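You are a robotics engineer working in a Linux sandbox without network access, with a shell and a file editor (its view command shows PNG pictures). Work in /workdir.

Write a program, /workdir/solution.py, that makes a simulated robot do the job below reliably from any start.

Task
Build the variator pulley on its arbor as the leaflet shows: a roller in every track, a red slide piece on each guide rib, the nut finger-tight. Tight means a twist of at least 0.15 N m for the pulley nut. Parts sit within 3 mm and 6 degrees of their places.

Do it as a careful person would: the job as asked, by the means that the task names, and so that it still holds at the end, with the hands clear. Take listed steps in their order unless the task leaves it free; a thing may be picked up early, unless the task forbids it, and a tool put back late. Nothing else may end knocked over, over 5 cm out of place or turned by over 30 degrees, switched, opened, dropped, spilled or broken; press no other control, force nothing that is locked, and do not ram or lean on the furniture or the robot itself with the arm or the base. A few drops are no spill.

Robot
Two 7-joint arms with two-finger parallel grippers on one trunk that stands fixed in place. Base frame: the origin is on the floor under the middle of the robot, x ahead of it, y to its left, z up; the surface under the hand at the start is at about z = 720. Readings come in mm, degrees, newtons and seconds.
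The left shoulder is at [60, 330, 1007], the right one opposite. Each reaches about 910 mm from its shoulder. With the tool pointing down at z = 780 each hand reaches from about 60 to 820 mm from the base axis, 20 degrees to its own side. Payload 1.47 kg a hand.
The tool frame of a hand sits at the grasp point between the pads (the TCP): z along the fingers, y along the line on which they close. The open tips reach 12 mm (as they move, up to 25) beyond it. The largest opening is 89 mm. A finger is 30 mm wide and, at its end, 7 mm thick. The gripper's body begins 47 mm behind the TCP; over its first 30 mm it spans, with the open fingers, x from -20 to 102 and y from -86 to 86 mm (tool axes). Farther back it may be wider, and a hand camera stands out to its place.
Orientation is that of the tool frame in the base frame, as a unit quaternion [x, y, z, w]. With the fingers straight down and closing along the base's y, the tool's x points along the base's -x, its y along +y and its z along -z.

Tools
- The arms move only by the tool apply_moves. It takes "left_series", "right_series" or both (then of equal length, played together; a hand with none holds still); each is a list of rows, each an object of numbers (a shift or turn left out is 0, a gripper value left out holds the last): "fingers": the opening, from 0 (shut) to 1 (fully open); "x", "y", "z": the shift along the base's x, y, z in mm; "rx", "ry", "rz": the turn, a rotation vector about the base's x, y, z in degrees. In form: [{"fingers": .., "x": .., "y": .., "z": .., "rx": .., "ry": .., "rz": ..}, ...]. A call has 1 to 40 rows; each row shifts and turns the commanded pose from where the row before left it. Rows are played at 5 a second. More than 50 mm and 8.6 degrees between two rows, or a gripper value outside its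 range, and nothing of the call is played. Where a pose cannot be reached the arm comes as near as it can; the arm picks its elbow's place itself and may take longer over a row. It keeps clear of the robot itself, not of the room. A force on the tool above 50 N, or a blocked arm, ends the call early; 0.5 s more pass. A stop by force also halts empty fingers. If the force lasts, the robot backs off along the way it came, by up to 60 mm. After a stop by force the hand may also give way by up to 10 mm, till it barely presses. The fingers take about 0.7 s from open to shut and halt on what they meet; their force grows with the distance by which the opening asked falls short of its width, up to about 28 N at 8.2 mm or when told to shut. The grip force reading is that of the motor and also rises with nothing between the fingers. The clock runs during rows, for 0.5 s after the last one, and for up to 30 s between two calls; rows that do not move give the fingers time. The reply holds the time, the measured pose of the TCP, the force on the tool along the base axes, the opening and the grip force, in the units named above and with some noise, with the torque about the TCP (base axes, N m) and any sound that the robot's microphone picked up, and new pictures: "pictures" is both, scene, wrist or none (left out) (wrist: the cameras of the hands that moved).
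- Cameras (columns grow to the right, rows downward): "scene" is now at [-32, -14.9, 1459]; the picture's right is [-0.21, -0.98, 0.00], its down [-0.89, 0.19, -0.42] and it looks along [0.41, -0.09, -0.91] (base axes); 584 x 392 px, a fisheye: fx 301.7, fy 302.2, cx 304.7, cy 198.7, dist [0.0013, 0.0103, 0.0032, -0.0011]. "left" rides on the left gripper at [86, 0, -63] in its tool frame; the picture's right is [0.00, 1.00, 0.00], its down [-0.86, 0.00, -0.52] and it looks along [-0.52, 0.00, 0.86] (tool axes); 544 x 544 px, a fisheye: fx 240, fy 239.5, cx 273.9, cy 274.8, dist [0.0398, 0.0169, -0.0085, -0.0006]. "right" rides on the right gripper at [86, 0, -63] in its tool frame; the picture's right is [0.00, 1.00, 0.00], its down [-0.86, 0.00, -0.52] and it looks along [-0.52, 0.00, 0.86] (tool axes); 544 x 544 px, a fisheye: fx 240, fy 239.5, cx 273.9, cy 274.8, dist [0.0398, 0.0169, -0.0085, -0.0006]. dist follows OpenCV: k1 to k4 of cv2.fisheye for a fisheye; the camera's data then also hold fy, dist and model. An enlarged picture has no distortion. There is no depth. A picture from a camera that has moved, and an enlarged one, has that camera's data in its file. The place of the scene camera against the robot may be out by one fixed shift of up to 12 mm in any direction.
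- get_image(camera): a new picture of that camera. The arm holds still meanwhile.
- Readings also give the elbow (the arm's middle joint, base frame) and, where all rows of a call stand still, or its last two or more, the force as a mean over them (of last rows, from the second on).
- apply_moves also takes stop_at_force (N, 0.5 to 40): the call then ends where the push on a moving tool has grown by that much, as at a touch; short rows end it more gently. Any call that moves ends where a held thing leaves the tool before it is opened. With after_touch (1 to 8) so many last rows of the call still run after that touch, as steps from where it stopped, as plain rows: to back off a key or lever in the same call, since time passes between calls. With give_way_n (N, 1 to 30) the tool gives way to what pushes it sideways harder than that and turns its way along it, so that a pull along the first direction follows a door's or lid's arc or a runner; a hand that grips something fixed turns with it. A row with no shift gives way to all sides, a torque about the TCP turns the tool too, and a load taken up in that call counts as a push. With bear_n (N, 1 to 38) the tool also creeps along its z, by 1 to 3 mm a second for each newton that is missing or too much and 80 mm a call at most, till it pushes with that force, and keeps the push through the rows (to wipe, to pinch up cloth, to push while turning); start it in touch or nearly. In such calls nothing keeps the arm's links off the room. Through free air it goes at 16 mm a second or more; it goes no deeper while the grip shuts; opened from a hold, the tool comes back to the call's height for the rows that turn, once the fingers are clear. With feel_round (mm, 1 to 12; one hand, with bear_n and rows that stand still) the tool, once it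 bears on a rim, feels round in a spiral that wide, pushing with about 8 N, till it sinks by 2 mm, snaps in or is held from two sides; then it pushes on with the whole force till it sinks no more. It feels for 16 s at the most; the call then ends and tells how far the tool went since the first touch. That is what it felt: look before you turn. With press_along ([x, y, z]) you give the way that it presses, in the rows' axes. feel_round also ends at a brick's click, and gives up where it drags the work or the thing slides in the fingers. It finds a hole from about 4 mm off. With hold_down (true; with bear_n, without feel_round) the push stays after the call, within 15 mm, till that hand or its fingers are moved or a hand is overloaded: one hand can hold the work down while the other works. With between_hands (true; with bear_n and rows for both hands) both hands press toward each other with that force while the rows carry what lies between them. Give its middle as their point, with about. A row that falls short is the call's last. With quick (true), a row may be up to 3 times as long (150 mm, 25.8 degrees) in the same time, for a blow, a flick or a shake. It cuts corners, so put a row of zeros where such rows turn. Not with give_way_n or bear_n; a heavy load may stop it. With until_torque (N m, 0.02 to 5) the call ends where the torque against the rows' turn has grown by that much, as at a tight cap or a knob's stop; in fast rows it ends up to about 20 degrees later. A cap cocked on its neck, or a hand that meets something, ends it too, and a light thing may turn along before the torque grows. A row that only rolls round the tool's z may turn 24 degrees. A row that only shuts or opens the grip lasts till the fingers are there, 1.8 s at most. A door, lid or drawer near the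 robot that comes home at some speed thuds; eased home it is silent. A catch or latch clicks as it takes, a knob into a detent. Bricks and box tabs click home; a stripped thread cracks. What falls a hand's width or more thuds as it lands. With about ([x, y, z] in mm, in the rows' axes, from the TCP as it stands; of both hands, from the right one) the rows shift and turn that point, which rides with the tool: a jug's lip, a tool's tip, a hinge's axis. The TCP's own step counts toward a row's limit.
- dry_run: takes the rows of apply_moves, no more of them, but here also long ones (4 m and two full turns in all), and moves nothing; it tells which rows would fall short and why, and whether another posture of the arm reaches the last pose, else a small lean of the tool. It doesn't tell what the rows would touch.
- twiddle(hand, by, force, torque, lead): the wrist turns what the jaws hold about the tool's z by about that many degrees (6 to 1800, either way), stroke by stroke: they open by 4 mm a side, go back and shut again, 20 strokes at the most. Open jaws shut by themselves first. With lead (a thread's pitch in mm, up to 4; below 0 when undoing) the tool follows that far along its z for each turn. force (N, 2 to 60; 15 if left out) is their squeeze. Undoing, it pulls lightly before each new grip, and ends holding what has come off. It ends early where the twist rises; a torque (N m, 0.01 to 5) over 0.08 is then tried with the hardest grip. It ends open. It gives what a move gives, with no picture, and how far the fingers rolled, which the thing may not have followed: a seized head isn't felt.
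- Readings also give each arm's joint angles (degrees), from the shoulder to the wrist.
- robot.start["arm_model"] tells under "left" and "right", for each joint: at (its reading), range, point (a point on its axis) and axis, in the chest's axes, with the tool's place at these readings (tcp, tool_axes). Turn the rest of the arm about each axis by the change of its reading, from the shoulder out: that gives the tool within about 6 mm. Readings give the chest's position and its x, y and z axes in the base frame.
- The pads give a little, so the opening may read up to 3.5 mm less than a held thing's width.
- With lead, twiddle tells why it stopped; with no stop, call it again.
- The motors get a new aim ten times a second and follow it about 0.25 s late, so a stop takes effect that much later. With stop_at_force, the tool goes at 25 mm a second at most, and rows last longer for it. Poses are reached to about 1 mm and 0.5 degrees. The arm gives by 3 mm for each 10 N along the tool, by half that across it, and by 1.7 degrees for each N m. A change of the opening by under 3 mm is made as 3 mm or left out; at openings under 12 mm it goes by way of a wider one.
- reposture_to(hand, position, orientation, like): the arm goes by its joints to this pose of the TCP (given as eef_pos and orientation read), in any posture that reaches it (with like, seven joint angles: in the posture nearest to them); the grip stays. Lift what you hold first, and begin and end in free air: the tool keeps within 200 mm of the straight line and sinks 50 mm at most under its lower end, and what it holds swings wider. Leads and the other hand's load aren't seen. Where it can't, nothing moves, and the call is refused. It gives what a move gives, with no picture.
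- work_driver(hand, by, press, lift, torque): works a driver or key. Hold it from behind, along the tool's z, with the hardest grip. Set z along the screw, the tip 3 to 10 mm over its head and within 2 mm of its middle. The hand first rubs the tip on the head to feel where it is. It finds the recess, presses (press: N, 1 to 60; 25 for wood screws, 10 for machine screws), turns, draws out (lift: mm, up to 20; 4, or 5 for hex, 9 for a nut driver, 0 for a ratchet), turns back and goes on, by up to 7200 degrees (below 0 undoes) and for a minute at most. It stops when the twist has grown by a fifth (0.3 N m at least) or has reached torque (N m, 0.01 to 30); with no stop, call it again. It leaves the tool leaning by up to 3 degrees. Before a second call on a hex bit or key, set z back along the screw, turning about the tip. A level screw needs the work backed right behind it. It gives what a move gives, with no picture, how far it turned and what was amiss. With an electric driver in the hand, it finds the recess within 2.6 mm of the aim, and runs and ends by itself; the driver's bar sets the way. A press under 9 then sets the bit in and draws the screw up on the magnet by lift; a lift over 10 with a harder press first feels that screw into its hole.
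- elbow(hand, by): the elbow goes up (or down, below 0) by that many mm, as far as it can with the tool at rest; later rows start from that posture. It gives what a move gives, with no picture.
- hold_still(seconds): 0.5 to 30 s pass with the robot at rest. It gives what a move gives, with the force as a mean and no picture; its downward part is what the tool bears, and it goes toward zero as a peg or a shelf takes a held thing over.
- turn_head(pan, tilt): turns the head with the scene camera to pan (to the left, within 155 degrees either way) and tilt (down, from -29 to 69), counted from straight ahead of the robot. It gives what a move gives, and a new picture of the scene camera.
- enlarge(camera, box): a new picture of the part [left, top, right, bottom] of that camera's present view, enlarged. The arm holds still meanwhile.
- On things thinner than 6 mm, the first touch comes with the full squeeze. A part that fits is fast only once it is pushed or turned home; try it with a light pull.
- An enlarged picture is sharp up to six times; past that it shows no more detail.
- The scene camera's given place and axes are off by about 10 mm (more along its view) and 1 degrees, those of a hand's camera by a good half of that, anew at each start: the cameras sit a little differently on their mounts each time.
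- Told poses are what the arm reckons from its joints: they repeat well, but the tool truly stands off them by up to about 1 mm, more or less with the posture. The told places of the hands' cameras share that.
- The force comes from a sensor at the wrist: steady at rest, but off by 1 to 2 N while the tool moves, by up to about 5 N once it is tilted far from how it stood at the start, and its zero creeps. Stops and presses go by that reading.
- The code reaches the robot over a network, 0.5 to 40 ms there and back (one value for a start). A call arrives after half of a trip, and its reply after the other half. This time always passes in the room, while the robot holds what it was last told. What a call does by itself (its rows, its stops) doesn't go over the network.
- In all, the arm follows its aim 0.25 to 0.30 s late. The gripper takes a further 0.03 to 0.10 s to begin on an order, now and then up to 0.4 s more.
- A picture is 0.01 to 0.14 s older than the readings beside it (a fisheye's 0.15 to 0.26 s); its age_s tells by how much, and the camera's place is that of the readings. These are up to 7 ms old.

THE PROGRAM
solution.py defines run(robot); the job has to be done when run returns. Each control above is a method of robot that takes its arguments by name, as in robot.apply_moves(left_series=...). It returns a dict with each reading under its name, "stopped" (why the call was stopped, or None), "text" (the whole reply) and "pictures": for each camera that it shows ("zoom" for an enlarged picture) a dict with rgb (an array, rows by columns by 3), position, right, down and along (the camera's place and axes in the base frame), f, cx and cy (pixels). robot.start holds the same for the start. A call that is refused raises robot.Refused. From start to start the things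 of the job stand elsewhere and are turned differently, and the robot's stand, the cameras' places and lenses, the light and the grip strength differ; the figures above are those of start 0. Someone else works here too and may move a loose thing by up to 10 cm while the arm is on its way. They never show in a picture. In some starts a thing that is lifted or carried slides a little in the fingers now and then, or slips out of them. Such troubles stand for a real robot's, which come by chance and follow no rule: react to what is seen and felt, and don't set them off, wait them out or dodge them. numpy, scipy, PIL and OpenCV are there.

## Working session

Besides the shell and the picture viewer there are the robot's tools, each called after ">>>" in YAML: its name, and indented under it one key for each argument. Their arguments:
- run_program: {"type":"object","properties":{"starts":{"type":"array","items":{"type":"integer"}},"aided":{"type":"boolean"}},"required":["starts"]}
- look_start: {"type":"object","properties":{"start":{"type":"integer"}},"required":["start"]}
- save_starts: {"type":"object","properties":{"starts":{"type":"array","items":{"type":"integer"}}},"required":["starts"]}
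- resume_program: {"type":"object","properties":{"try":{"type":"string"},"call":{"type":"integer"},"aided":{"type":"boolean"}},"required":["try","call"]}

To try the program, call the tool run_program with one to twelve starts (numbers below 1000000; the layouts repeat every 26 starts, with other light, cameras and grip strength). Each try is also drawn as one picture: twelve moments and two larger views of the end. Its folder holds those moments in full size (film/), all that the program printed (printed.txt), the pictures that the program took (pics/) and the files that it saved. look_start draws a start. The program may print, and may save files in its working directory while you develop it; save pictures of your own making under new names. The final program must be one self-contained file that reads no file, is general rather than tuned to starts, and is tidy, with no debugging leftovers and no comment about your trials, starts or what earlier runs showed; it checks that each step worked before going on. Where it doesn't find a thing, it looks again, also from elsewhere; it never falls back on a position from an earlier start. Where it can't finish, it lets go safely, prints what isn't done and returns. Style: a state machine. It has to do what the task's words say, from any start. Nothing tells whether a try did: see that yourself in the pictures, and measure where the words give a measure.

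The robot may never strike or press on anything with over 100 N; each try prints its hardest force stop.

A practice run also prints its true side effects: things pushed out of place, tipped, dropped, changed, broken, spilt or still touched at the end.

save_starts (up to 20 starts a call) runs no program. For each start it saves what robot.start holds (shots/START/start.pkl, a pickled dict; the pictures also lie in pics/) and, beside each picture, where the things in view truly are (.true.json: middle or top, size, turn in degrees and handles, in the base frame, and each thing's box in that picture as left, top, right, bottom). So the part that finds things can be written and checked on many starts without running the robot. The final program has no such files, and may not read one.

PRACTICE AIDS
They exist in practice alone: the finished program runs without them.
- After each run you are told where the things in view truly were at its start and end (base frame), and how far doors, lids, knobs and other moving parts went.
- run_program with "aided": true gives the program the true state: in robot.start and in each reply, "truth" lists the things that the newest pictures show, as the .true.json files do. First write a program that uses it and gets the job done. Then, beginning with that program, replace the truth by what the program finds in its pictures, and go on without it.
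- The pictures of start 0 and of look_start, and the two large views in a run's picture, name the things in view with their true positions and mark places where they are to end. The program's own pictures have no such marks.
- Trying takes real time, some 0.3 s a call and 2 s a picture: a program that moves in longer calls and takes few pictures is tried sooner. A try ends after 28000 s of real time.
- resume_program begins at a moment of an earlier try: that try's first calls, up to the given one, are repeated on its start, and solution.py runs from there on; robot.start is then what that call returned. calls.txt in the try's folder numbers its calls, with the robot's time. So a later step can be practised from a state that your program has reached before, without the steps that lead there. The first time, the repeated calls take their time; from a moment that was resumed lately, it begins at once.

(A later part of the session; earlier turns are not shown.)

View /workdir/runs/030_start105/film.png

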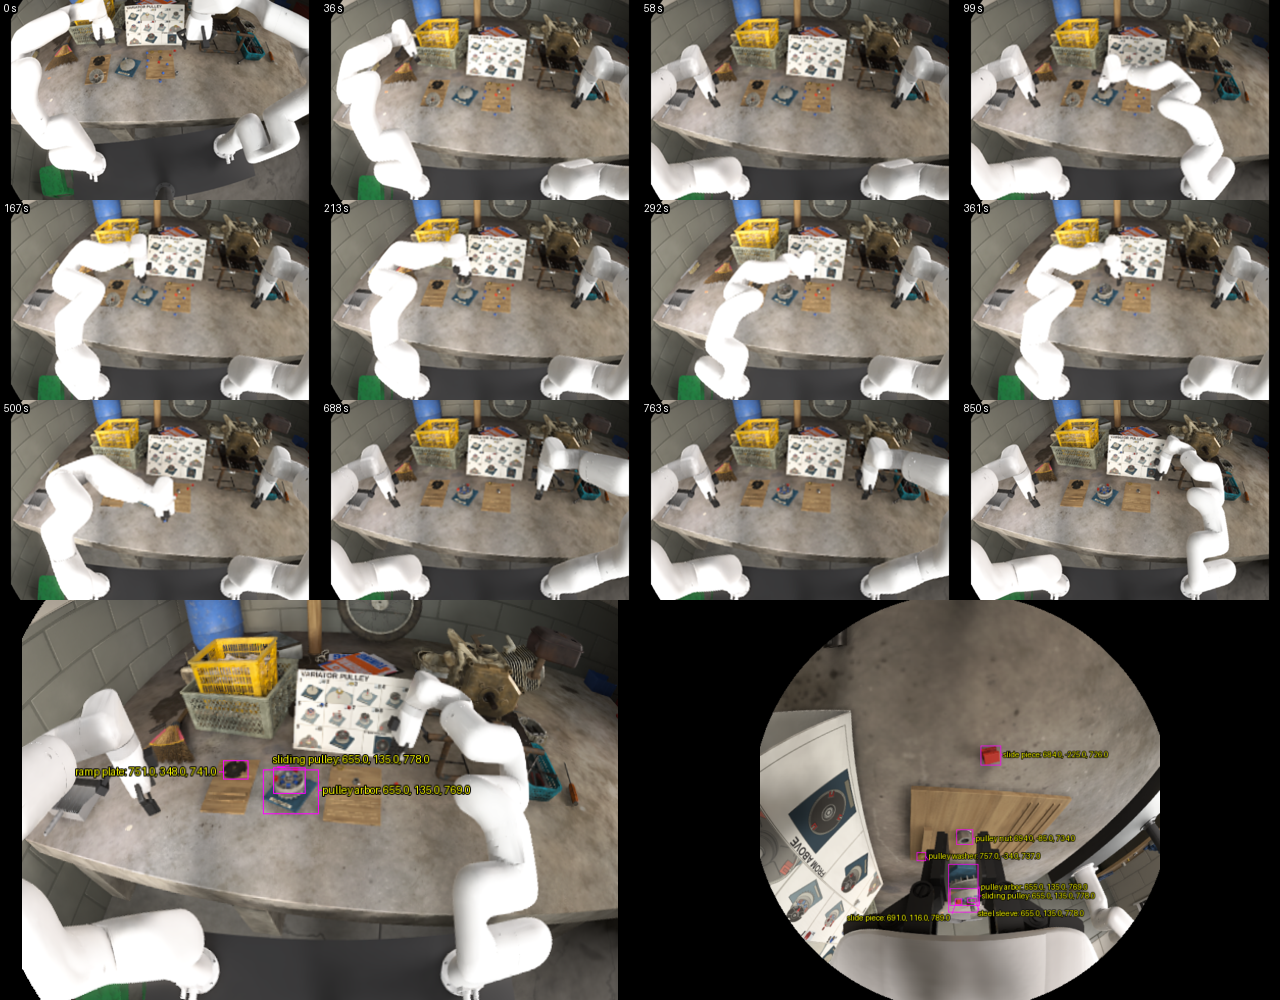

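```bash
cd /workdir && wc -l dev/src/* && cat dev/src/15_parts*
```

```text
  127 dev/src/00_head.py
  102 dev/src/10_mesh.py
  172 dev/src/15_parts.py
  190 dev/src/20_view.py
   64 dev/src/25_hand.py
  143 dev/src/27_find.py
   47 dev/src/28_relief.py
  254 dev/src/30_arm.py
  186 dev/src/35_bench.py
  181 dev/src/40_plan.py
  440 dev/src/50_job.py
    6 dev/src/60_run.py
 1912 total
# ---------------------------------------------------------------- the things of the job

TABLE = 720.0
SHAFT_TOP, PITCH = 98.0, 1.25
ROUND = 36


def hexagon(across_flats, z, each=1):
    """A hexagon with a corner on x and so many points to a side."""
    corners = ring(across_flats / math.sqrt(3), z, 6)
    return np.concatenate([np.linspace(corners[i], corners[(i + 1) % 6], each, endpoint=False) for i in range(6)])


def arbor_shape():
    """The label of the base lies towards -y."""
    return Shape(box(-64.8, 64.8, -69.8, 69.8, 0, 11.2), lathe([(0, 28.9), (50.15, 28.9), (50.15, 31.9), (10, 42), (0, 42)]),
                 lathe([(0, 42), (5.9, 42), (5.9, 97), (5, SHAFT_TOP), (0, SHAFT_TOP)], 16),
                 covers=[Shape(lathe([(0, 52), (50.1, 52), (50.1, 70), (0, 70)]))])


def pulley_shape():
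    """A guide rib lies towards x; the tracks lie at 30, 90, ... degrees."""
    wall = [(14, 3), (48, 11), (48, 17.3), (14, 17.3)]
    return Shape(lathe([(11.3, 0), (14, 0), (50.1, 8.9), (50.1, 27), (47.4, 27), (47.4, 13.6), (15, 4.5), (11.3, 4.5)], 36),
                 solid(hexagon(31.15, 4, 4), hexagon(31.15, 24, 4), ring(11.84, 24, 24), ring(11.84, 4, 24)),
                 lathe([(10.27, 0), (11.8, 0), (11.8, 23.95), (10.27, 23.95)], 24),
                 *around(slab(wall, 7.11, 9.29), 6, 30), *around(slab(wall, -9.29, -7.11), 6, 30),
                 *around(box(39.2, 48.4, -1.92, 1.92, 17.6, 29.4), 3), *around(box(32.16, 48, -7.47, 7.47, 9, 17.6), 3),
                 *around(box(32.2, 34.4, -4.96, 4.96, 17, 21.8), 3))


def plate_shape():
    """A notch lies towards x."""
    lobe = [(34.03, 7.71, 0), *[45.5 * heading(a) for a in np.linspace(9.76, 110.24, 13)],
            place(turn(120 * Z), (34.03, -7.71, 0))]
    rim, core = (np.concatenate(around(points, 3)) for points in (lobe, [16 * heading(60)] * len(lobe)))
    return Shape(solid(core, rim, rim + 2.42 * Z, core + 2.42 * Z),
                 lathe([(6.47, 0), (18.04, 0), (18.04, 10.2), (17.24, 11), (7.17, 11), (6.47, 10.3)], 32))


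def slide_shape():
    """The slot opens towards x."""
    half = np.array([(-1.93, 2.48, 0), (5.37, 2.48, 0), (5.37, 6.44, 0), (-5.37, 6.44, 0)])
    rim = np.r_[half, half[::-1] * [1, -1, 1]]
    core = np.array([(-3.6, 4.4, 0)] * 4 + [(-3.6, -4.4, 0)] * 4)
    return Shape(solid(core - 7.84 * Z, rim - 7.84 * Z, rim + 7.84 * Z, core + 7.84 * Z))


def nut_shape():
    return Shape(lathe([(6.8, 0), (12.6, 0), (12.6, 1.34), (9, 2.5), (6.8, 2.5)], 32),
                 solid(ring(6.33, 0, 24), hexagon(19.16, 0.5, 4), hexagon(19.16, 12.82, 4), ring(6.33, 12.82, 24)))


def mirrored(upper_half, sides=32):
    return lathe([*upper_half, *[(radius, -z) for radius, z in upper_half[::-1]]], sides)


def spins(count, span=360.0):
    return [turn(span * i / count * Z) for i in range(count)]


def leans(*angles):
    """No lean, and leans by these angles to all sides."""
    return [np.eye(4)] + [turn(a * heading(side)) for a in angles for side in np.arange(0, 360, 360 / round(a / 2.7))]


def products(*lists):
    return [reduce(np.matmul, poses) for poses in itertools.product(*lists)]


@dataclass(eq=False)
class Kind:
    """A kind of thing: how it looks, and how it may lie."""

    name: str
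    shape: Shape
    colour: str
    blob: tuple
    folds: int
    reversible: bool
    rests: list
    twists: list = ()

    @property
    def big(self):
        return self.shape.radius > 30

    @property
    def level(self):
        return self.shape.radius > 80

    def alike(self, pose):
        """All the poses in which it would lie just the same."""
        if self.folds == ROUND:
            pose = pose @ turn(azimuth(pose[2]) * Z)
        return pose @ np.array(products(spins(self.folds), [np.eye(4), turn(180 * X)][:1 + self.reversible]))


ON_ITS_SIDE = products(spins(12, 180), [turn(a * Y) for a in (72, 90, 108)])
ASKEW = [turn(a * Z) for a in spread(45, 3)]
ARBOR = Kind("arbor", arbor_shape(), "teal", (11, 88, 0.16), 2, False, spins(1), spins(60, 180))
PULLEY = Kind("sliding pulley", pulley_shape(), "orange", (30, 15, 0.11), 3, False, leans(11, 22), spins(40, 120))
PLATE = Kind("ramp plate", plate_shape(), "black", (19, 45, 0.55), 3, False, leans(12), spins(40, 120))
WASHER = Kind("washer", Shape(mirrored([(13.02, 0.85), (6.4, 0.85)])), "brass", (12, 13, 0.35), ROUND, True, leans(17, 34))
SLEEVE = Kind("steel sleeve", Shape(mirrored([(10.08, 14.1), (9.14, 15.04), (7.29, 15.04), (6.34, 14.1)])), "steel",
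              (12, 10, 0.08), ROUND, True, leans(16) + ON_ITS_SIDE)
ROLLER = Kind("roller", Shape(mirrored([(7.97, 5.96), (7.4, 6.53), (4.88, 6.53)]), mirrored([(5.4, 6.3), (1.46, 6.3)], 16)),
              "blue", (12, 9, 0.3), ROUND, True, leans(18) + ON_ITS_SIDE)
SLIDE = Kind("slide piece", slide_shape(), "red", (12, 9, 0.25), 1, True,
             products(spins(24), [*leans(17), turn(90 * X), turn(90 * Y), turn(-90 * Y)]),
             products(spins(4), [np.eye(4), turn(90 * X), turn(90 * Y), turn(-90 * Y)]))
NUT = Kind("nut", nut_shape(), "steel", (12, 10, 0.08), 6, False,
           products([*leans(17, 34), turn(180 * X), *products(spins(12), [turn(103 * Y)])], spins(2, 60)), spins(10, 60))
ROLLER_BOARD = Kind("roller board", Shape(
    box(-125, 125, -90, 90, 0, 8), box(94, 106, -22, 80, 8, 16), place(shift(50, 55, 14), mirrored([(4.7, 6), (0, 6)], 16)),
    *[box(x - 1.3, x + 1.3, -80, 80, 8, 10.5) for x in (-40, -55, -87, -102)]), "wood", (8, 100, 0.45), 1, False, ASKEW)
PULLEY_BOARD = Kind("pulley board", Shape(
    box(-125, 125, -80, 80, 0, 8), *[box(x - 4, x + 4, -70, 70, 8, 16) for x in (90, 38, -47, -77)]), "wood", (8, 100, 0.45), 1, False, ASKEW)

SMALL_PARTS = (ROLLER, SLIDE, WASHER, SLEEVE, NUT)
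BIG_THINGS = (ARBOR, ROLLER_BOARD, PULLEY_BOARD, PULLEY, PLATE)

# The leaflet and the stored goods around the work place, in the frame of the roller board.
SURROUNDINGS = Shape(*[box(180 + 0.85 * z, 500, -200, 265, z, z + 6) for z in range(0, 240, 6)],
                     box(225, 500, 265, 800, 0, 350), box(100, 500, -800, -250, 0, 500))


@dataclass(eq=False)
class Thing:
    kind: Kind
    pose: np.ndarray
    score: float = 0.0

    @property
    def middle(self):
        return place(self.pose, self.kind.shape.middle)

    def near(self, point):
        return apart(self.middle, point) < 12 + self.kind.shape.radius / 2.5


@dataclass(eq=False)
class Seat:
    """A part's place in the leaflet, in the frame of the arbor or of the sliding pulley.

    entry is the height over it at which the part meets what guides it, fall how far it may be left
    to slide down by itself, and offsets where it is let go, from the seat.
    """

    kind: Kind
    carrier: Kind
    pose: np.ndarray
    entry: float
    fall: float
    offsets: tuple = (0 * X,)

    @property
    def on_shaft(self):
        return self.kind not in (ROLLER, SLIDE)


PULLEY_SEAT = Seat(PULLEY, ARBOR, shift(0, 0, 43) @ turn(90 * Z), 30, 15)
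SEATS = [
    Seat(WASHER, ARBOR, shift(0, 0, 42), 57, 46),
    Seat(SLEEVE, ARBOR, shift(0, 0, 58), 55, 30),
    PULLEY_SEAT,
    *[Seat(ROLLER, PULLEY, spin @ turn(30 * Z) @ shift(23.5, 0, 15.7) @ turn(90 * X), 9.6, 7.5, [run * X for run in range(1, 8)])
      for spin in spins(6)],
    *[Seat(SLIDE, PULLEY, spin @ shift(40.6, 0, 25.8), 11.6, 2) for spin in spins(3)],
    Seat(PLATE, PULLEY, shift(0, 0, 25), 25, 1),
    Seat(WASHER, ARBOR, shift(0, 0, 80), 19, 10),
    Seat(NUT, ARBOR, shift(0, 0, 81), 17, 2, (7.6 * Z,))]
```

```bash
cd /workdir && cat dev/src/30_arm*
```

```text
# ---------------------------------------------------------------- arms

ROW_SHIFT, ROW_TURN, TRUST = 45.0, 8.0, 0.3
LEAST_STRETCH, FULL_STRETCH, CRUISE = 295.0, 638.0, TABLE + 160
TIGHT = 0.25
UPRIGHT_POSTURE = np.array([0.0, -8.0, 0.0, 126.0, 0.0, 62.0, 0.0])


class Trouble(Exception):
    """A step did not go as planned; the state machine takes a fresh look."""


def waypoints(start, goal, step=ROW_SHIFT):
    """Poses one row apart from start to goal."""
    (spin0, lean0), (spin1, lean1) = spin_and_lean(start), spin_and_lean(goal)
    spin = wrap(spin1 - spin0)
    swing = abs(spin) + np.linalg.norm(lean1 - lean0)
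    count = max(1, math.ceil(distance(start, goal) / step), math.ceil(swing / ROW_TURN))
    return [tool_pose(origin(start) + t * (origin(goal) - origin(start)), spin0 + t * spin,
                      lean0 + t * (lean1 - lean0)) for t in np.arange(1, count + 1) / count]


class Arm:
    """One arm: its readings, a model of its joints, and its moves."""

    def __init__(self, robot, name):
        self.robot, self.name = robot, name
        model = robot.start["arm_model"][name]
        chest = np.array(robot.start["chest position"])
        self.rest = np.array(model["at"])
        self.limits = np.array(model["range"])
        self.pivots, self.axes = np.array(model["point"]) + chest, unit(model["axis"])
        self.rest_pose = shift(np.array(model["tcp"]) + chest)
        self.rest_pose[:3, :3] = Rotation.from_matrix(np.transpose(model["tool_axes"])).as_matrix()
        self.shoulder = self.pivots[0]
        self.sense = np.sign(self.axes[0, 2])
        self.lens = robot.start["pictures"][name]
        self.read(robot.start)
        self.aim = self.pose
        self.mounts = [inverse(self.pose) @ told_pose(self.lens)]
        self.mount_error, self.grey = np.eye(4), None
        side = np.sign(self.shoulder[1])
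        self.home = tool_pose((400, 430 * side, 1000), 120 * side)

    def read(self, reply):
        name = self.name
        self.pose = shift(reply[name + "_eef_pos"])
        self.pose[:3, :3] = Rotation.from_quat(reply[name + "_orientation"]).as_matrix()
        self.joints = np.array(reply[name + "_joint angles"])
        self.force = np.array(reply[name + "_force"])
        self.torque = np.array(reply[name + "_wrist_torque"])
        self.opening = reply[name + "_grip_width"]
        self.squeeze = reply[name + "_grasp_force"]
        return reply

    def forward(self, joints):
        """The tool's pose at these joint angles, and the joints' pivots and axes."""
        carried, pivots, axes = np.eye(4), np.empty((7, 3)), np.empty((7, 3))
        for i in range(7):
            pivots[i], axes[i] = place(carried, self.pivots[i]), carried[:3, :3] @ self.axes[i]
            joint = turn((joints[i] - self.rest[i]) * self.axes[i])
            joint[:3, 3] = self.pivots[i] - joint[:3, :3] @ self.pivots[i]
            carried = carried @ joint
        return carried @ self.rest_pose, pivots, axes

    def follow(self, joints, poses):
        """The joint angles after following the poses with least joint motion; None where that fails."""
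        joints = np.array(joints, float)
        for goal in poses:
            for _ in range(12):
                pose, pivots, axes = self.forward(joints)
                miss = np.r_[origin(goal) - origin(pose), 300 * np.radians(rotation_vector(goal @ inverse(pose)))]
                if np.linalg.norm(miss) < 0.7:
                    break
                jacobian = np.vstack([np.cross(axes, origin(pose) - pivots).T, 300 * axes.T])
                joints += np.degrees(jacobian.T @ np.linalg.solve(jacobian @ jacobian.T + 25 * np.eye(6), miss))
            else:
                return None
            clear = np.minimum(joints - self.limits[:, 0], self.limits[:, 1] - joints)
            if clear.min() < 2 or not 26 < joints[3] < 153 or pivots[:, 2].min() < TABLE + 85:
                return None
        return joints

    def upright(self, goal):
        """The posture high over the bench, elbow up, from which the goal lies straight ahead."""
        bearing = azimuth(origin(goal) - 250 * goal[:3, 2] - self.shoulder)
        joints = UPRIGHT_POSTURE.copy()
        joints[0] = self.sense * np.clip(bearing, -60, 60)
        joints[6] = np.clip(self.sense * wrap(self.sense * joints[0] - spin_and_lean(goal)[0]), -170, 170)
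        return joints

    def posture(self, goal):
        """The joint angles, elbow up, that reach the goal; None if it is out of reach."""
        joints = self.upright(goal)
        return self.follow(joints, waypoints(self.forward(joints)[0], goal, 90))

    def strain(self, poses):
        """How awkward tool poses are: leaning, cramped, near full stretch or near the end of the wrist's roll."""
        axis = poses[..., :3, 2]
        wrist = origin(poses) - 247 * axis - self.shoulder
        along = (wrist * axis).sum(-1)
        across = wrist - along[..., None] * axis
        stretch = np.hypot(along, np.linalg.norm(across, axis=-1) - 76)
        roll, lean = (np.degrees(np.arccos(np.clip(cosine, -1, 1)))
                      for cosine in ((unit(across) * poses[..., :3, 0]).sum(-1), -axis[..., 2]))
        excess = np.maximum(stretch + 20 - FULL_STRETCH, (LEAST_STRETCH + 60 - stretch) / 3)
        strain = lean / 20 + np.maximum(excess, 0) / 10 + np.maximum(roll - 145, 0) / 15
        return np.where((excess < 20) & (roll < 168) & (lean < 66), strain, np.inf)

    def over(self, pose, back):
        """The pose at cruising height, drawn back so far towards the shoulder."""
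        inwards = unit((self.shoulder - origin(pose)) * [1, 1, 0])
        return at(pose, np.r_[pose[:2, 3], max(CRUISE, pose[2, 3] + 25)] + back * inwards)

    def hover(self, pose):
        """A pose high over the pose, from which the arm can go down to it; None if there is none."""
        for back in (0, 15, 35):
            high = self.over(pose, back)
            joints = self.posture(high) if np.isfinite(self.strain(high)) else None
            if joints is not None:
                return None if self.follow(joints, [raised(pose, 25), pose]) is None else high
        return None

    def reposture(self, joints, split=True):
        """Moves by the joints; a way that is refused is gone in parts, with the upper arm raised first."""
        pose = self.forward(joints)[0]
        quaternion = Rotation.from_matrix(pose[:3, :3]).as_quat()
        try:
            stop = self.read(self.robot.reposture_to(hand=self.name, position=origin(pose).tolist(),
                                                     orientation=quaternion.tolist(), like=joints.tolist()))["stopped"]
        except self.robot.Refused as refusal:
            stop = refusal
            if split:
                for between in np.linspace([self.joints[0], 0, self.joints[2], 115, *self.joints[4:]], joints, 4):
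                    self.reposture(between, split=False)
                return
        self.aim = self.pose if stop else pose
        if stop:
            raise Trouble(f"the {self.name} arm could not change its posture: {stop}")

    def travel(self, goal, relief, step=ROW_SHIFT):
        """Moves high over the bench: straight if that ends in a good posture, else by the joints."""
        def clear(poses):
            return relief.hand_gaps(poses, FULL_OPENING, 4).min() > 12

        joints = self.posture(goal)
        if joints is None:
            raise Trouble(f"the {self.name} arm cannot reach {origin(goal).round()}")
        rows = waypoints(self.pose, goal)
        after = self.follow(self.joints, rows)
        if after is None or len(rows) > 14 or np.abs(after - joints).max() > 25 or not clear(rows):
            if not clear([self.forward(between)[0] for between in np.linspace(self.joints, joints, 30)]):
                self.reposture(self.upright(self.pose))
                self.reposture(self.upright(goal))
            self.reposture(joints)
        else:
            self.go(goal, step=step)

    def play(self, poses, opening=None, **options):
        """Moves through the poses, a row each. Returns why it stopped early, or None.

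        The rows are steps of the commanded pose, so the arm keeps a reckoning of that as its aim.
        """
        for first in range(0, len(poses), 40):
            rows = []
            for pose in poses[first:first + 40]:
                step = np.r_[origin(pose) - origin(self.aim), rotation_vector(pose @ inverse(self.aim))]
                rows.append(dict(zip(("x", "y", "z", "rx", "ry", "rz"), step.round(4).tolist())))
                self.aim = pose
            if opening is not None:
                rows[0]["fingers"] = float(np.clip(opening / FULL_OPENING, 0, 1))
            stop = self.read(self.robot.apply_moves(**{self.name + "_series": rows}, **options))["stopped"]
            if stop:
                return stop
        return None

    def go(self, *goals, opening=None, step=ROW_SHIFT):
        """Moves through free air. Where the tool comes to rest corrects the reckoning of its aim a little."""
        stop = self.play([row for a, b in zip((self.aim, *goals), goals) for row in waypoints(a, b, step)], opening)
        if stop or distance(self.pose, self.aim) > 12:
            self.aim = self.pose
            raise Trouble(f"the {self.name} arm stopped: {stop or 'it fell short'}")
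        self.aim = at(turn(TRUST * rotation_vector(self.pose @ inverse(self.aim))) @ self.aim,
                      (1 - TRUST) * origin(self.aim) + TRUST * origin(self.pose))

    def feel(self, goal, force, step=2.0):
        """Moves slowly to the goal. Returns whether it met something on the way."""
        way = unit(origin(goal) - origin(self.aim))
        met = bool(self.play(waypoints(self.aim, goal, step), stop_at_force=force))
        if met:
            self.aim = shift(way * ((origin(self.pose) - origin(goal)) @ way)) @ goal
        return met

    def feel_round(self):
        """Lets a part that bears on the end of the shaft find it, and slides it down."""
        self.play([self.aim], bear_n=3, feel_round=3, press_along=[0, 0, -1])
        self.aim = self.pose

    def grip(self, opening):
        self.play([self.aim], opening)

    def twiddle(self, by):
        """Turns the nut along its thread. Returns how far that went down, and whether the twist rose to the one asked."""
        reply = self.read(self.robot.twiddle(hand=self.name, by=by, torque=TIGHT, lead=math.copysign(PITCH, by)))
        self.aim = self.pose
        return reply.get("fingers rolled", 0) * PITCH / 360, "torque asked" in (reply["stopped"] or "")

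    def rest_for(self, seconds=0.5):
        self.read(self.robot.hold_still(seconds=seconds))

    def mount(self):
        """The camera's told pose in the tool frame."""
        mounts = np.array(self.mounts)
        mount = shift(mounts[:, :3, 3].mean(0))
        mount[:3, :3] = Rotation.from_matrix(mounts[:, :3, :3]).mean().as_matrix()
        return mount

    def look(self, points, margin=0.0):
        """An enlarged picture of the points, with a margin in mm around them."""
        camera = self.pose @ self.mount() @ self.mount_error
        local = place(inverse(camera), np.reshape(points, (-1, 3)))
        pixels = fisheye_pixels(self.lens, local)
        half = np.ptp(pixels, axis=0).max() / 2 + margin * self.lens["f"] / np.linalg.norm(local, axis=1).min()
        half = np.clip(half, 44, 170)
        size = self.lens["rgb"].shape[1::-1]
        middle = np.clip((pixels.min(0) + pixels.max(0)) / 2, half, np.subtract(size, half + 1))
        frame = np.r_[middle - half, middle + half].round().astype(int).tolist()
        picture = self.robot.enlarge(camera=self.name, box=frame)["pictures"]["zoom"]
        view = View(picture, self.mount_error)
        self.mounts.append(inverse(self.pose) @ view.told)
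        view.tool, view.opening, view.grey = view.told @ inverse(self.mount()), self.opening, self.grey
        return view

    def calibrate(self):
        """Finds the camera's true mount and colour cast."""
        self.rest_for()
        views = [self.look([place(self.pose, (0, side * FULL_OPENING / 2, -4))], 38) for side in (-1, 1)]
        mount, score = true_mount(views, self.mount())
        if score < 0.25:
            raise Trouble(f"the {self.name} camera does not show its fingers clearly")
        self.mount_error, self.grey = inverse(self.mount()) @ mount, grey_of(views)

    def vantages(self, point, far, ahead, sides, relief, spin):
        """Tool poses near that spin that show a point to the camera from so far, from angles to either side."""
        outwards = unit((point - self.shoulder) * [1, 1, 0])
        sights = [shift(-origin(self.mount()) - far * unit([-ahead, math.tan(math.radians(side)), 1])) for side in sides]
        twists, leans_ = lattice(spread(180, 15), [-20, -10, 0, 10, 20, 30, 40]).T
        poses = np.array([tool_pose(point, spin + twist, lean * np.cross(outwards, Z)) @ sights
                          for twist, lean in zip(twists, leans_)])
        costs = self.strain(poses).max(1) + np.abs(twists) / 90
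        for i in np.argsort(costs)[:np.isfinite(costs).sum()]:
            if relief.hand_gaps(poses[i], FULL_OPENING, 4).min() > 15 and all(self.posture(p) is not None for p in poses[i]):
                return sorted(poses[i], key=lambda pose: distance(pose, self.pose))
        return []
```

```bash
cd /workdir && cat dev/src/35_bench* dev/src/28_relief* dev/src/25_hand*
```

```text
# ---------------------------------------------------------------- what is known of the bench

LIKELY, SURE, CERTAIN = 0.22, 0.3, 0.42


@dataclass(eq=False)
class Lead:
    """A place where something of a colour was glimpsed."""

    colour: str
    point: np.ndarray
    likeness: float


class Bench:
    """The loose things as they were last seen, the leads on others, and the seats that are filled."""

    def __init__(self):
        self.things, self.leads, self.built = [], [], []
        self.pulley_on_arbor = None

    def one(self, kind):
        return next((thing for thing in self.things if thing.kind is kind), None)

    def seat_pose(self, seat):
        arbor, pulley = self.one(ARBOR).pose, self.pulley_on_arbor
        if seat.kind is PULLEY and pulley is not None:
            return arbor @ pulley
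        if seat.kind is PLATE:
            pulley = at(turn(azimuth(pulley[:, 0]) * Z), (origin(PULLEY_SEAT.pose) + origin(pulley)) / 2)
        return (arbor @ pulley if seat.carrier is PULLEY else arbor) @ seat.pose

    def fitted(self):
        return [Thing(seat.kind, self.seat_pose(seat)) for seat in self.built if self.one(ARBOR)]

    def relief(self, without=None):
        solids = [(thing.kind.shape, thing.pose) for thing in self.things + self.fitted() if thing is not without]
        board = self.one(ROLLER_BOARD)
        return Relief(solids + [(SURROUNDINGS, board.pose)] if board else solids)

    def screens(self, kind):
        """What may hide some of a thing of this kind."""
        return [(thing.kind.shape, thing.pose) for thing in [t for t in self.things if t.kind.big] + self.fitted()
                if thing.kind is not kind]

    def free_spot(self, relief):
        """A bare place in front of the boards that both arms reach."""
        points = place(self.one(ROLLER_BOARD).pose, lattice(np.arange(-260, -150, 15), spread(500, 15), [0]))
        points = points[np.argsort(apart(points, (470, 0, 0)))]
        room = cv2.distanceTransform(np.uint8(relief.heights <= TABLE), cv2.DIST_L2, 3)
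        room = room[tuple(np.clip(points[:, :2] - relief.CORNER, 0, np.subtract(relief.SIZE, 1)).astype(int).T)]
        for lead in self.leads:
            room = np.minimum(room, apart(points, lead.point))
        return np.r_[points[np.argmax(np.minimum(room, 90) - 0.25 * apart(points, (470, 0, 0))), :2], TABLE]

    def targets(self, thing, seat, relief):
        """Where a part may be let go, the best first: whether that is its seat, the poses, and how far it may fall.

        On the bench it goes the right way up or else as it lies; a nut that is upside down goes on its side.
        """
        kind = thing.kind
        if seat:
            yield True, np.concatenate([kind.alike(self.seat_pose(seat) @ shift(offset)) for offset in seat.offsets]), seat.fall
        righted = turn(90 * Y * (kind is ROLLER or kind is NUT and thing.pose[2, 2] < -0.7))
        spot = self.free_spot(relief)
        for lying in (righted, at(thing.pose, 0)):
            on_spot = shift(spot - Z * place(lying, kind.shape.corners)[:, 2].min())
            turns = spins(max(12 // kind.folds, 1), 360 / kind.folds) if abs(lying[2, 2]) > 0.9 else spins(7)
            yield False, np.concatenate([kind.alike(on_spot @ spin @ lying) for spin in turns]), 12 if kind is NUT else 0.5

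    def note_leads(self, view, kinds, centre, radius):
        """Notes what a view shows of things that are not known yet."""
        relief = self.relief()
        for kind in {kind.colour: kind for kind in kinds}.values():
            for spot, likeness in spots(kind, [view], centre, radius):
                point = spot if kind.level else relief.first_touch(origin(view.pose), spot)
                known = [lead.point for lead in self.leads if lead.colour == kind.colour]
                known += [thing.middle for thing in self.things if thing.kind.colour == kind.colour]
                if not self.explained(kind, spot, view) and all(apart(point, other) > 1.2 * kind.shape.radius for other in known):
                    self.leads.append(Lead(kind.colour, point, likeness))

    def promise(self, lead):
        """How worth following a lead is: the things of the job lie on or near the boards and the arbor."""
        away = min((apart(lead.point, thing.middle) for thing in self.things if thing.kind.level), default=0)
        return math.log(lead.likeness) - max(away - 130, 0) / 150

    def explained(self, kind, point, view):
        """Whether what a view shows at a point belongs to the surroundings, to the assembly or to a known thing."""
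        eye, board = origin(view.pose), self.one(ROLLER_BOARD)
        if board and SURROUNDINGS.hides(place(inverse(board.pose), eye), place(inverse(board.pose), [point]))[0]:
            return True
        owners = [(thing, 0.8) for thing in self.fitted() if thing.kind is kind]
        owners += [(thing, 0.6 if thing.kind is ARBOR else 1.1) for thing in self.things + self.fitted()
                   if kind.colour == "steel" and thing.kind.colour != "wood"]
        return any(off_ray(thing.middle, eye, point) < share * thing.kind.shape.radius for thing, share in owners)

    def study(self, views, kind, centre):
        """Replaces what was known around a point by what close views of it show. Returns the best score for the kind."""
        radius = 40 + 0.3 * kind.shape.radius
        kinds = [other for other in BIG_THINGS if other.colour == kind.colour] if kind.big else SMALL_PARTS
        colours = {other.colour: other for other in kinds}
        former = [thing for thing in self.things if thing.kind in kinds and apart(thing.middle, centre) < radius - 8]
        self.things = [thing for thing in self.things if thing not in former]
        self.leads = [lead for lead in self.leads if lead.colour not in colours or apart(lead.point, centre) > radius - 14]
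        if len(views) < 2:
            return 0.0
        relief = self.relief()
        found = [match(thing.kind, thing.pose, views, self.screens(thing.kind)) for thing in former if not thing.kind.level]
        for colour, example in colours.items():
            points = [point for point, _ in spots(example, views, centre, radius)[:3]]
            for point in points or [centre.copy()] * (colour == kind.colour):
                if not self.explained(example, point, views[0]):
                    point[2] = max(min(point[2], relief.under(*point[:2], 8) + 14), TABLE + example.blob[0])
                    found += [locate(other, point, views, self.screens(other)) for other in kinds if other.colour == colour]
        boards = Relief([(thing.kind.shape, thing.pose) for thing in self.things if thing.kind.colour == "wood"])
        for thing in sorted(found, key=lambda thing: -thing.score):
            if thing.kind is ARBOR and label_behind(thing.pose, views):
                thing.pose = thing.pose @ turn(180 * Z)
            floor = boards.under(*thing.middle[:2])
            if thing.score > SURE and thing.middle[2] > floor - 5:
                if thing.kind is WASHER and thing.middle[2] < floor + 3.5 and abs(thing.pose[2, 2]) > 0.998:
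                    thing.pose = shift(*thing.middle[:2], max(thing.middle[2], floor + 1.1))
                self.admit(thing)
        return max((thing.score for thing in found if thing.kind.colour == kind.colour and thing.near(centre)), default=0.0)

    def admit(self, new):
        """Takes a thing as known, and as the first of its kind, unless another one is in its place."""
        for thing in self.things + self.fitted():
            room = 0.8 * new.kind.shape.radius if thing.kind.colour == new.kind.colour else 6 * (not thing.kind.big)
            if np.linalg.norm(new.middle - thing.middle) < room:
                return
        self.things.insert(0, new)
        self.leads = [lead for lead in self.leads
                      if lead.colour != new.kind.colour or apart(lead.point, new.middle) > 1.3 * new.kind.shape.radius]

    def track_assembly(self, views):
        """Refits the arbor and the pulley on it. Returns whether they are where they were thought to be."""
        arbor = self.one(ARBOR)
        level = at(turn(azimuth(arbor.pose[:, 0]) * Z), origin(arbor.pose))
        pose, score = fit(ARBOR.shape, level, views, self.screens(ARBOR), 4.0, (5, 5, 1, 0.3, 0.3, 5), 700)
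        if score < (LIKELY + SURE) / 2:
            return False
        arbor.pose = pose
        if self.pulley_on_arbor is not None:
            screens, pulley = self.screens(PULLEY), pose @ self.pulley_on_arbor
            turned = search(PULLEY.shape, [pulley @ turn(a * Z) for a in spread(56, 2)], np.zeros((1, 3)), views[:1], screens)[0][1]
            pulley, score = max((fit(PULLEY.shape, guess, views, screens, 2.0, (2, 2, 1, 1, 1, 5), 700)
                                 for guess in (pulley, turned)), key=lambda pair: pair[1])
            if score > CERTAIN:
                self.pulley_on_arbor = inverse(pose) @ pulley
        return True

    def sight(self, seat, views):
        """The best match for a part at or near its seat."""
        kind, screens = seat.kind, self.screens(seat.kind)
        expected = Thing(kind, self.seat_pose(seat))
        thing = best_of(match(kind, expected.pose @ shift(share * seat.offsets[0]), views, screens) for share in (0, 1))
        return thing if thing.score > CERTAIN else best_of([thing, locate(kind, expected.middle, views, screens)])

    def misfit(self, seat, pose):
        """How far a pose is off a seat, in mm and in degrees."""
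        expected = self.seat_pose(seat)
        pose = min(seat.kind.alike(pose), key=lambda other: np.abs(other - expected).sum())
        turned = np.linalg.norm(rotation_vector(inverse(pose) @ expected))
        return distance(pose, expected), turned if seat.kind is SLIDE else angle(pose[:3, 2], expected[:3, 2])

    def upright_on_shaft(self, pose):
        """The pose set true on the shaft, at its own height and turn."""
        arbor = self.one(ARBOR).pose
        return at(turn(azimuth(pose[:, 0]) * Z), place(arbor, place(inverse(arbor), origin(pose)) * Z))

    def sits(self, seat, thing):
        return np.less(self.misfit(seat, thing.pose), (2.5, 6)).all()

    def book(self, seat, thing):
        self.built.append(seat)
        self.things = [other for other in self.things if other is not thing]
        if seat.kind is PULLEY:
            self.pulley_on_arbor = inverse(self.one(ARBOR).pose) @ thing.pose

    def audit(self, views):
        """Strikes off the rollers and slide pieces that have left their seats since they were fitted."""
        for seat in [seat for seat in self.built if not seat.on_shaft]:
            if colour_share(seat.kind, self.seat_pose(seat), views, self.screens(seat.kind)) < 0.3:
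                self.built.remove(seat)
                self.leads.append(Lead(seat.kind.colour, origin(self.seat_pose(seat)), np.inf))
# ---------------------------------------------------------------- keeping clear

class Relief:
    """The bench and what stands on it, as heights over a grid of 1 mm."""

    CORNER, SIZE = np.array([100, -800]), (1100, 1600)

    def __init__(self, solids):
        self.heights, self.widened = np.full(self.SIZE, TABLE, np.float32), {}
        faces = np.concatenate([np.empty((0, 3, 3)), *[place(pose, shape.faces) for shape, pose in solids]])
        tops = faces[..., 2].max(1)
        corners = ((faces[..., :2] - self.CORNER)[..., ::-1] * 8).round().astype(np.int32)
        for i in np.argsort(tops):
            cv2.fillConvexPoly(self.heights, corners[i], max(float(tops[i]), TABLE), shift=3)

    def under(self, x, y, margin=0):
        """The greatest heights within a margin of places."""
        if margin not in self.widened:
            side = 2 * margin + 1
            self.widened[margin] = cv2.dilate(self.heights, cv2.getStructuringElement(cv2.MORPH_ELLIPSE, (side, side)))
        row, column = (np.clip(v + np.float32(0.5 - corner), 0, size - 1).astype(np.int32)
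                       for v, corner, size in zip((x, y), self.CORNER, self.SIZE))
        return self.widened[margin][row, column]

    def first_touch(self, eye, point):
        """Where a small thing that is seen towards a point would lie: there, or on something higher before it."""
        ray = np.linspace(point + (eye - point) * 80 / (eye[2] - point[2]), point, 60)
        touches = ray[:, 2] < np.minimum(self.under(ray[:, 0], ray[:, 1]) + 4, TABLE + SHAFT_TOP)
        return ray[touches.argmax() if touches.any() else -1]

    def gaps(self, poses, points, margin):
        """For each pose, the least height over the relief of points in its frame."""
        points, gaps = np.float32(np.c_[points, np.ones(len(points))]).T, np.empty(len(poses))
        for first in range(0, len(poses), 500):
            x, y, z = (np.float32(poses[first:first + 500])[:, k] @ points for k in range(3))
            gaps[first:first + 500] = (z - self.under(x, y, margin)).min(1)
        return gaps

    def hand_gaps(self, poses, opening, margin=1, least=-5.0):
        """For each tool pose, how far the hand could sink. Gaps under the least are only rough."""
        poses = np.asarray(poses)
        gaps = np.full(len(poses), np.inf)
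        for coarse in (5, 1):
            fingers, rest = hand_points(round(opening), coarse)
            open_ = gaps >= least
            gaps[open_] = np.minimum(self.gaps(poses[open_], fingers, margin), self.gaps(poses[open_], rest, margin + 4) - 4)
        return gaps
# ---------------------------------------------------------------- the hand

FULL_OPENING, PAD_HALF = 88.8, 15.0


def tip_depth(opening):
    """How far the finger tips reach beyond the tool's origin: they swing on 55 mm links."""
    return math.sqrt(55.0 ** 2 - (opening / 2 - 8.9) ** 2) - 29.9


def rounded(half_width, z0, z1, radius):
    """The outline of a rectangle with rounded corners."""
    x, low, high = half_width - radius, z0 + radius, z1 - radius
    return [np.add(centre, radius * heading(90 * k + 30 * i)[:2])
            for k, centre in enumerate(((x, high), (-x, high), (-x, low), (x, low))) for i in range(4)]


def finger_poses(opening):
    """The fingers' frames in the tool frame: the origin in the middle of a pad's lower edge, y outwards."""
    splay = turn_about((0, 0, -20), 0.15 * X)
    return [turn(side * Z) @ shift(0, opening / 2, tip_depth(opening)) @ splay for side in (0, 180)]


FINGER_SOLIDS = [slab(rounded(14.73, -38.45, -0.95, 2.9), 0.11, 2.2), slab(rounded(15.74, -38.55, 0.35, 3.5), 2.2, 7.2),
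                 box(-7.67, 7.67, 6, 14.15, -36, -11.1)]
FINGER_SCREEN = Shape(box(-16.2, 16.2, -0.35, 7.8, -40, 0.8), box(-8.3, 8.3, 6, 15, -40, -10.5), box(-15, 15, 2, 36, -75, -38))


def hand_screens(view):
    """What of its own hand, and of the part in it, is in a camera's way."""
    if view.tool is None:
        return []
    load = [(view.load.kind.shape, view.tool @ view.load.pose)] if view.load else []
    return load + [(FINGER_SCREEN, view.tool @ pose) for pose in finger_poses(view.opening)]


def true_mount(views, mount):
    """The camera's true pose in the tool frame and the quality of that fit, from pictures of the open fingers."""
    fingers = Shape(*[place(pose, faces) for pose in finger_poses(views[0].opening) for faces in FINGER_SOLIDS])
    for view in views:
        view.pose, view.tool = mount, None
    offsets = lattice(spread(14, 1.4), spread(14, 1.4), spread(24, 3)) @ mount[:3, :3].T
    pose = search(fingers, [np.eye(4)], offsets, views, reach=2.0)[0][1]
    pose, score = fit(fingers, pose, views, reach=2.0, loose=(5, 5, 5, 1, 1, 1), points=1500)
    return inverse(pose) @ mount, score


def shell(x0, x1, y0, y1, z0, z1, step):
    """Points at most a step apart on the faces of a box."""
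    low, high = (x0, y0, z0), (x1, y1, z1)
    points = lattice(*[np.linspace(a, b, math.ceil((b - a) / step) + 1) for a, b in zip(low, high)])
    return points[((points == low) | (points == high)).any(1)]


@lru_cache
def hand_points(opening, coarse=1):
    """Points on the fingers and on the rest of the hand, in the tool frame."""
    finger = np.r_[shell(-15.3, 15.3, 0, 7.2, -16, 0, 2.6 * coarse), shell(-15.3, 15.3, 0, 7.2, -38, -20, 4 * coarse),
                   shell(-8, 8, 9, 11, -9, -6, 3 * coarse), shell(-8, 8, 11, 14.2, -36, -11, 4 * coarse)]
    knuckle = shell(-16, 16, 2, 38, -70, -40, 8 * coarse)
    body = np.r_[shell(-20, 20, -84, 84, -77, -47, 12 * coarse), shell(-42, 42, -66, 66, -230, -77, 22 * coarse),
                 shell(20, 112, -26, 26, -100, -47, 12 * coarse)]
    fingers, knuckles = (np.concatenate([place(pose, part) for pose in finger_poses(opening)]) for part in (finger, knuckle))
    return fingers, np.r_[knuckles, body]
```

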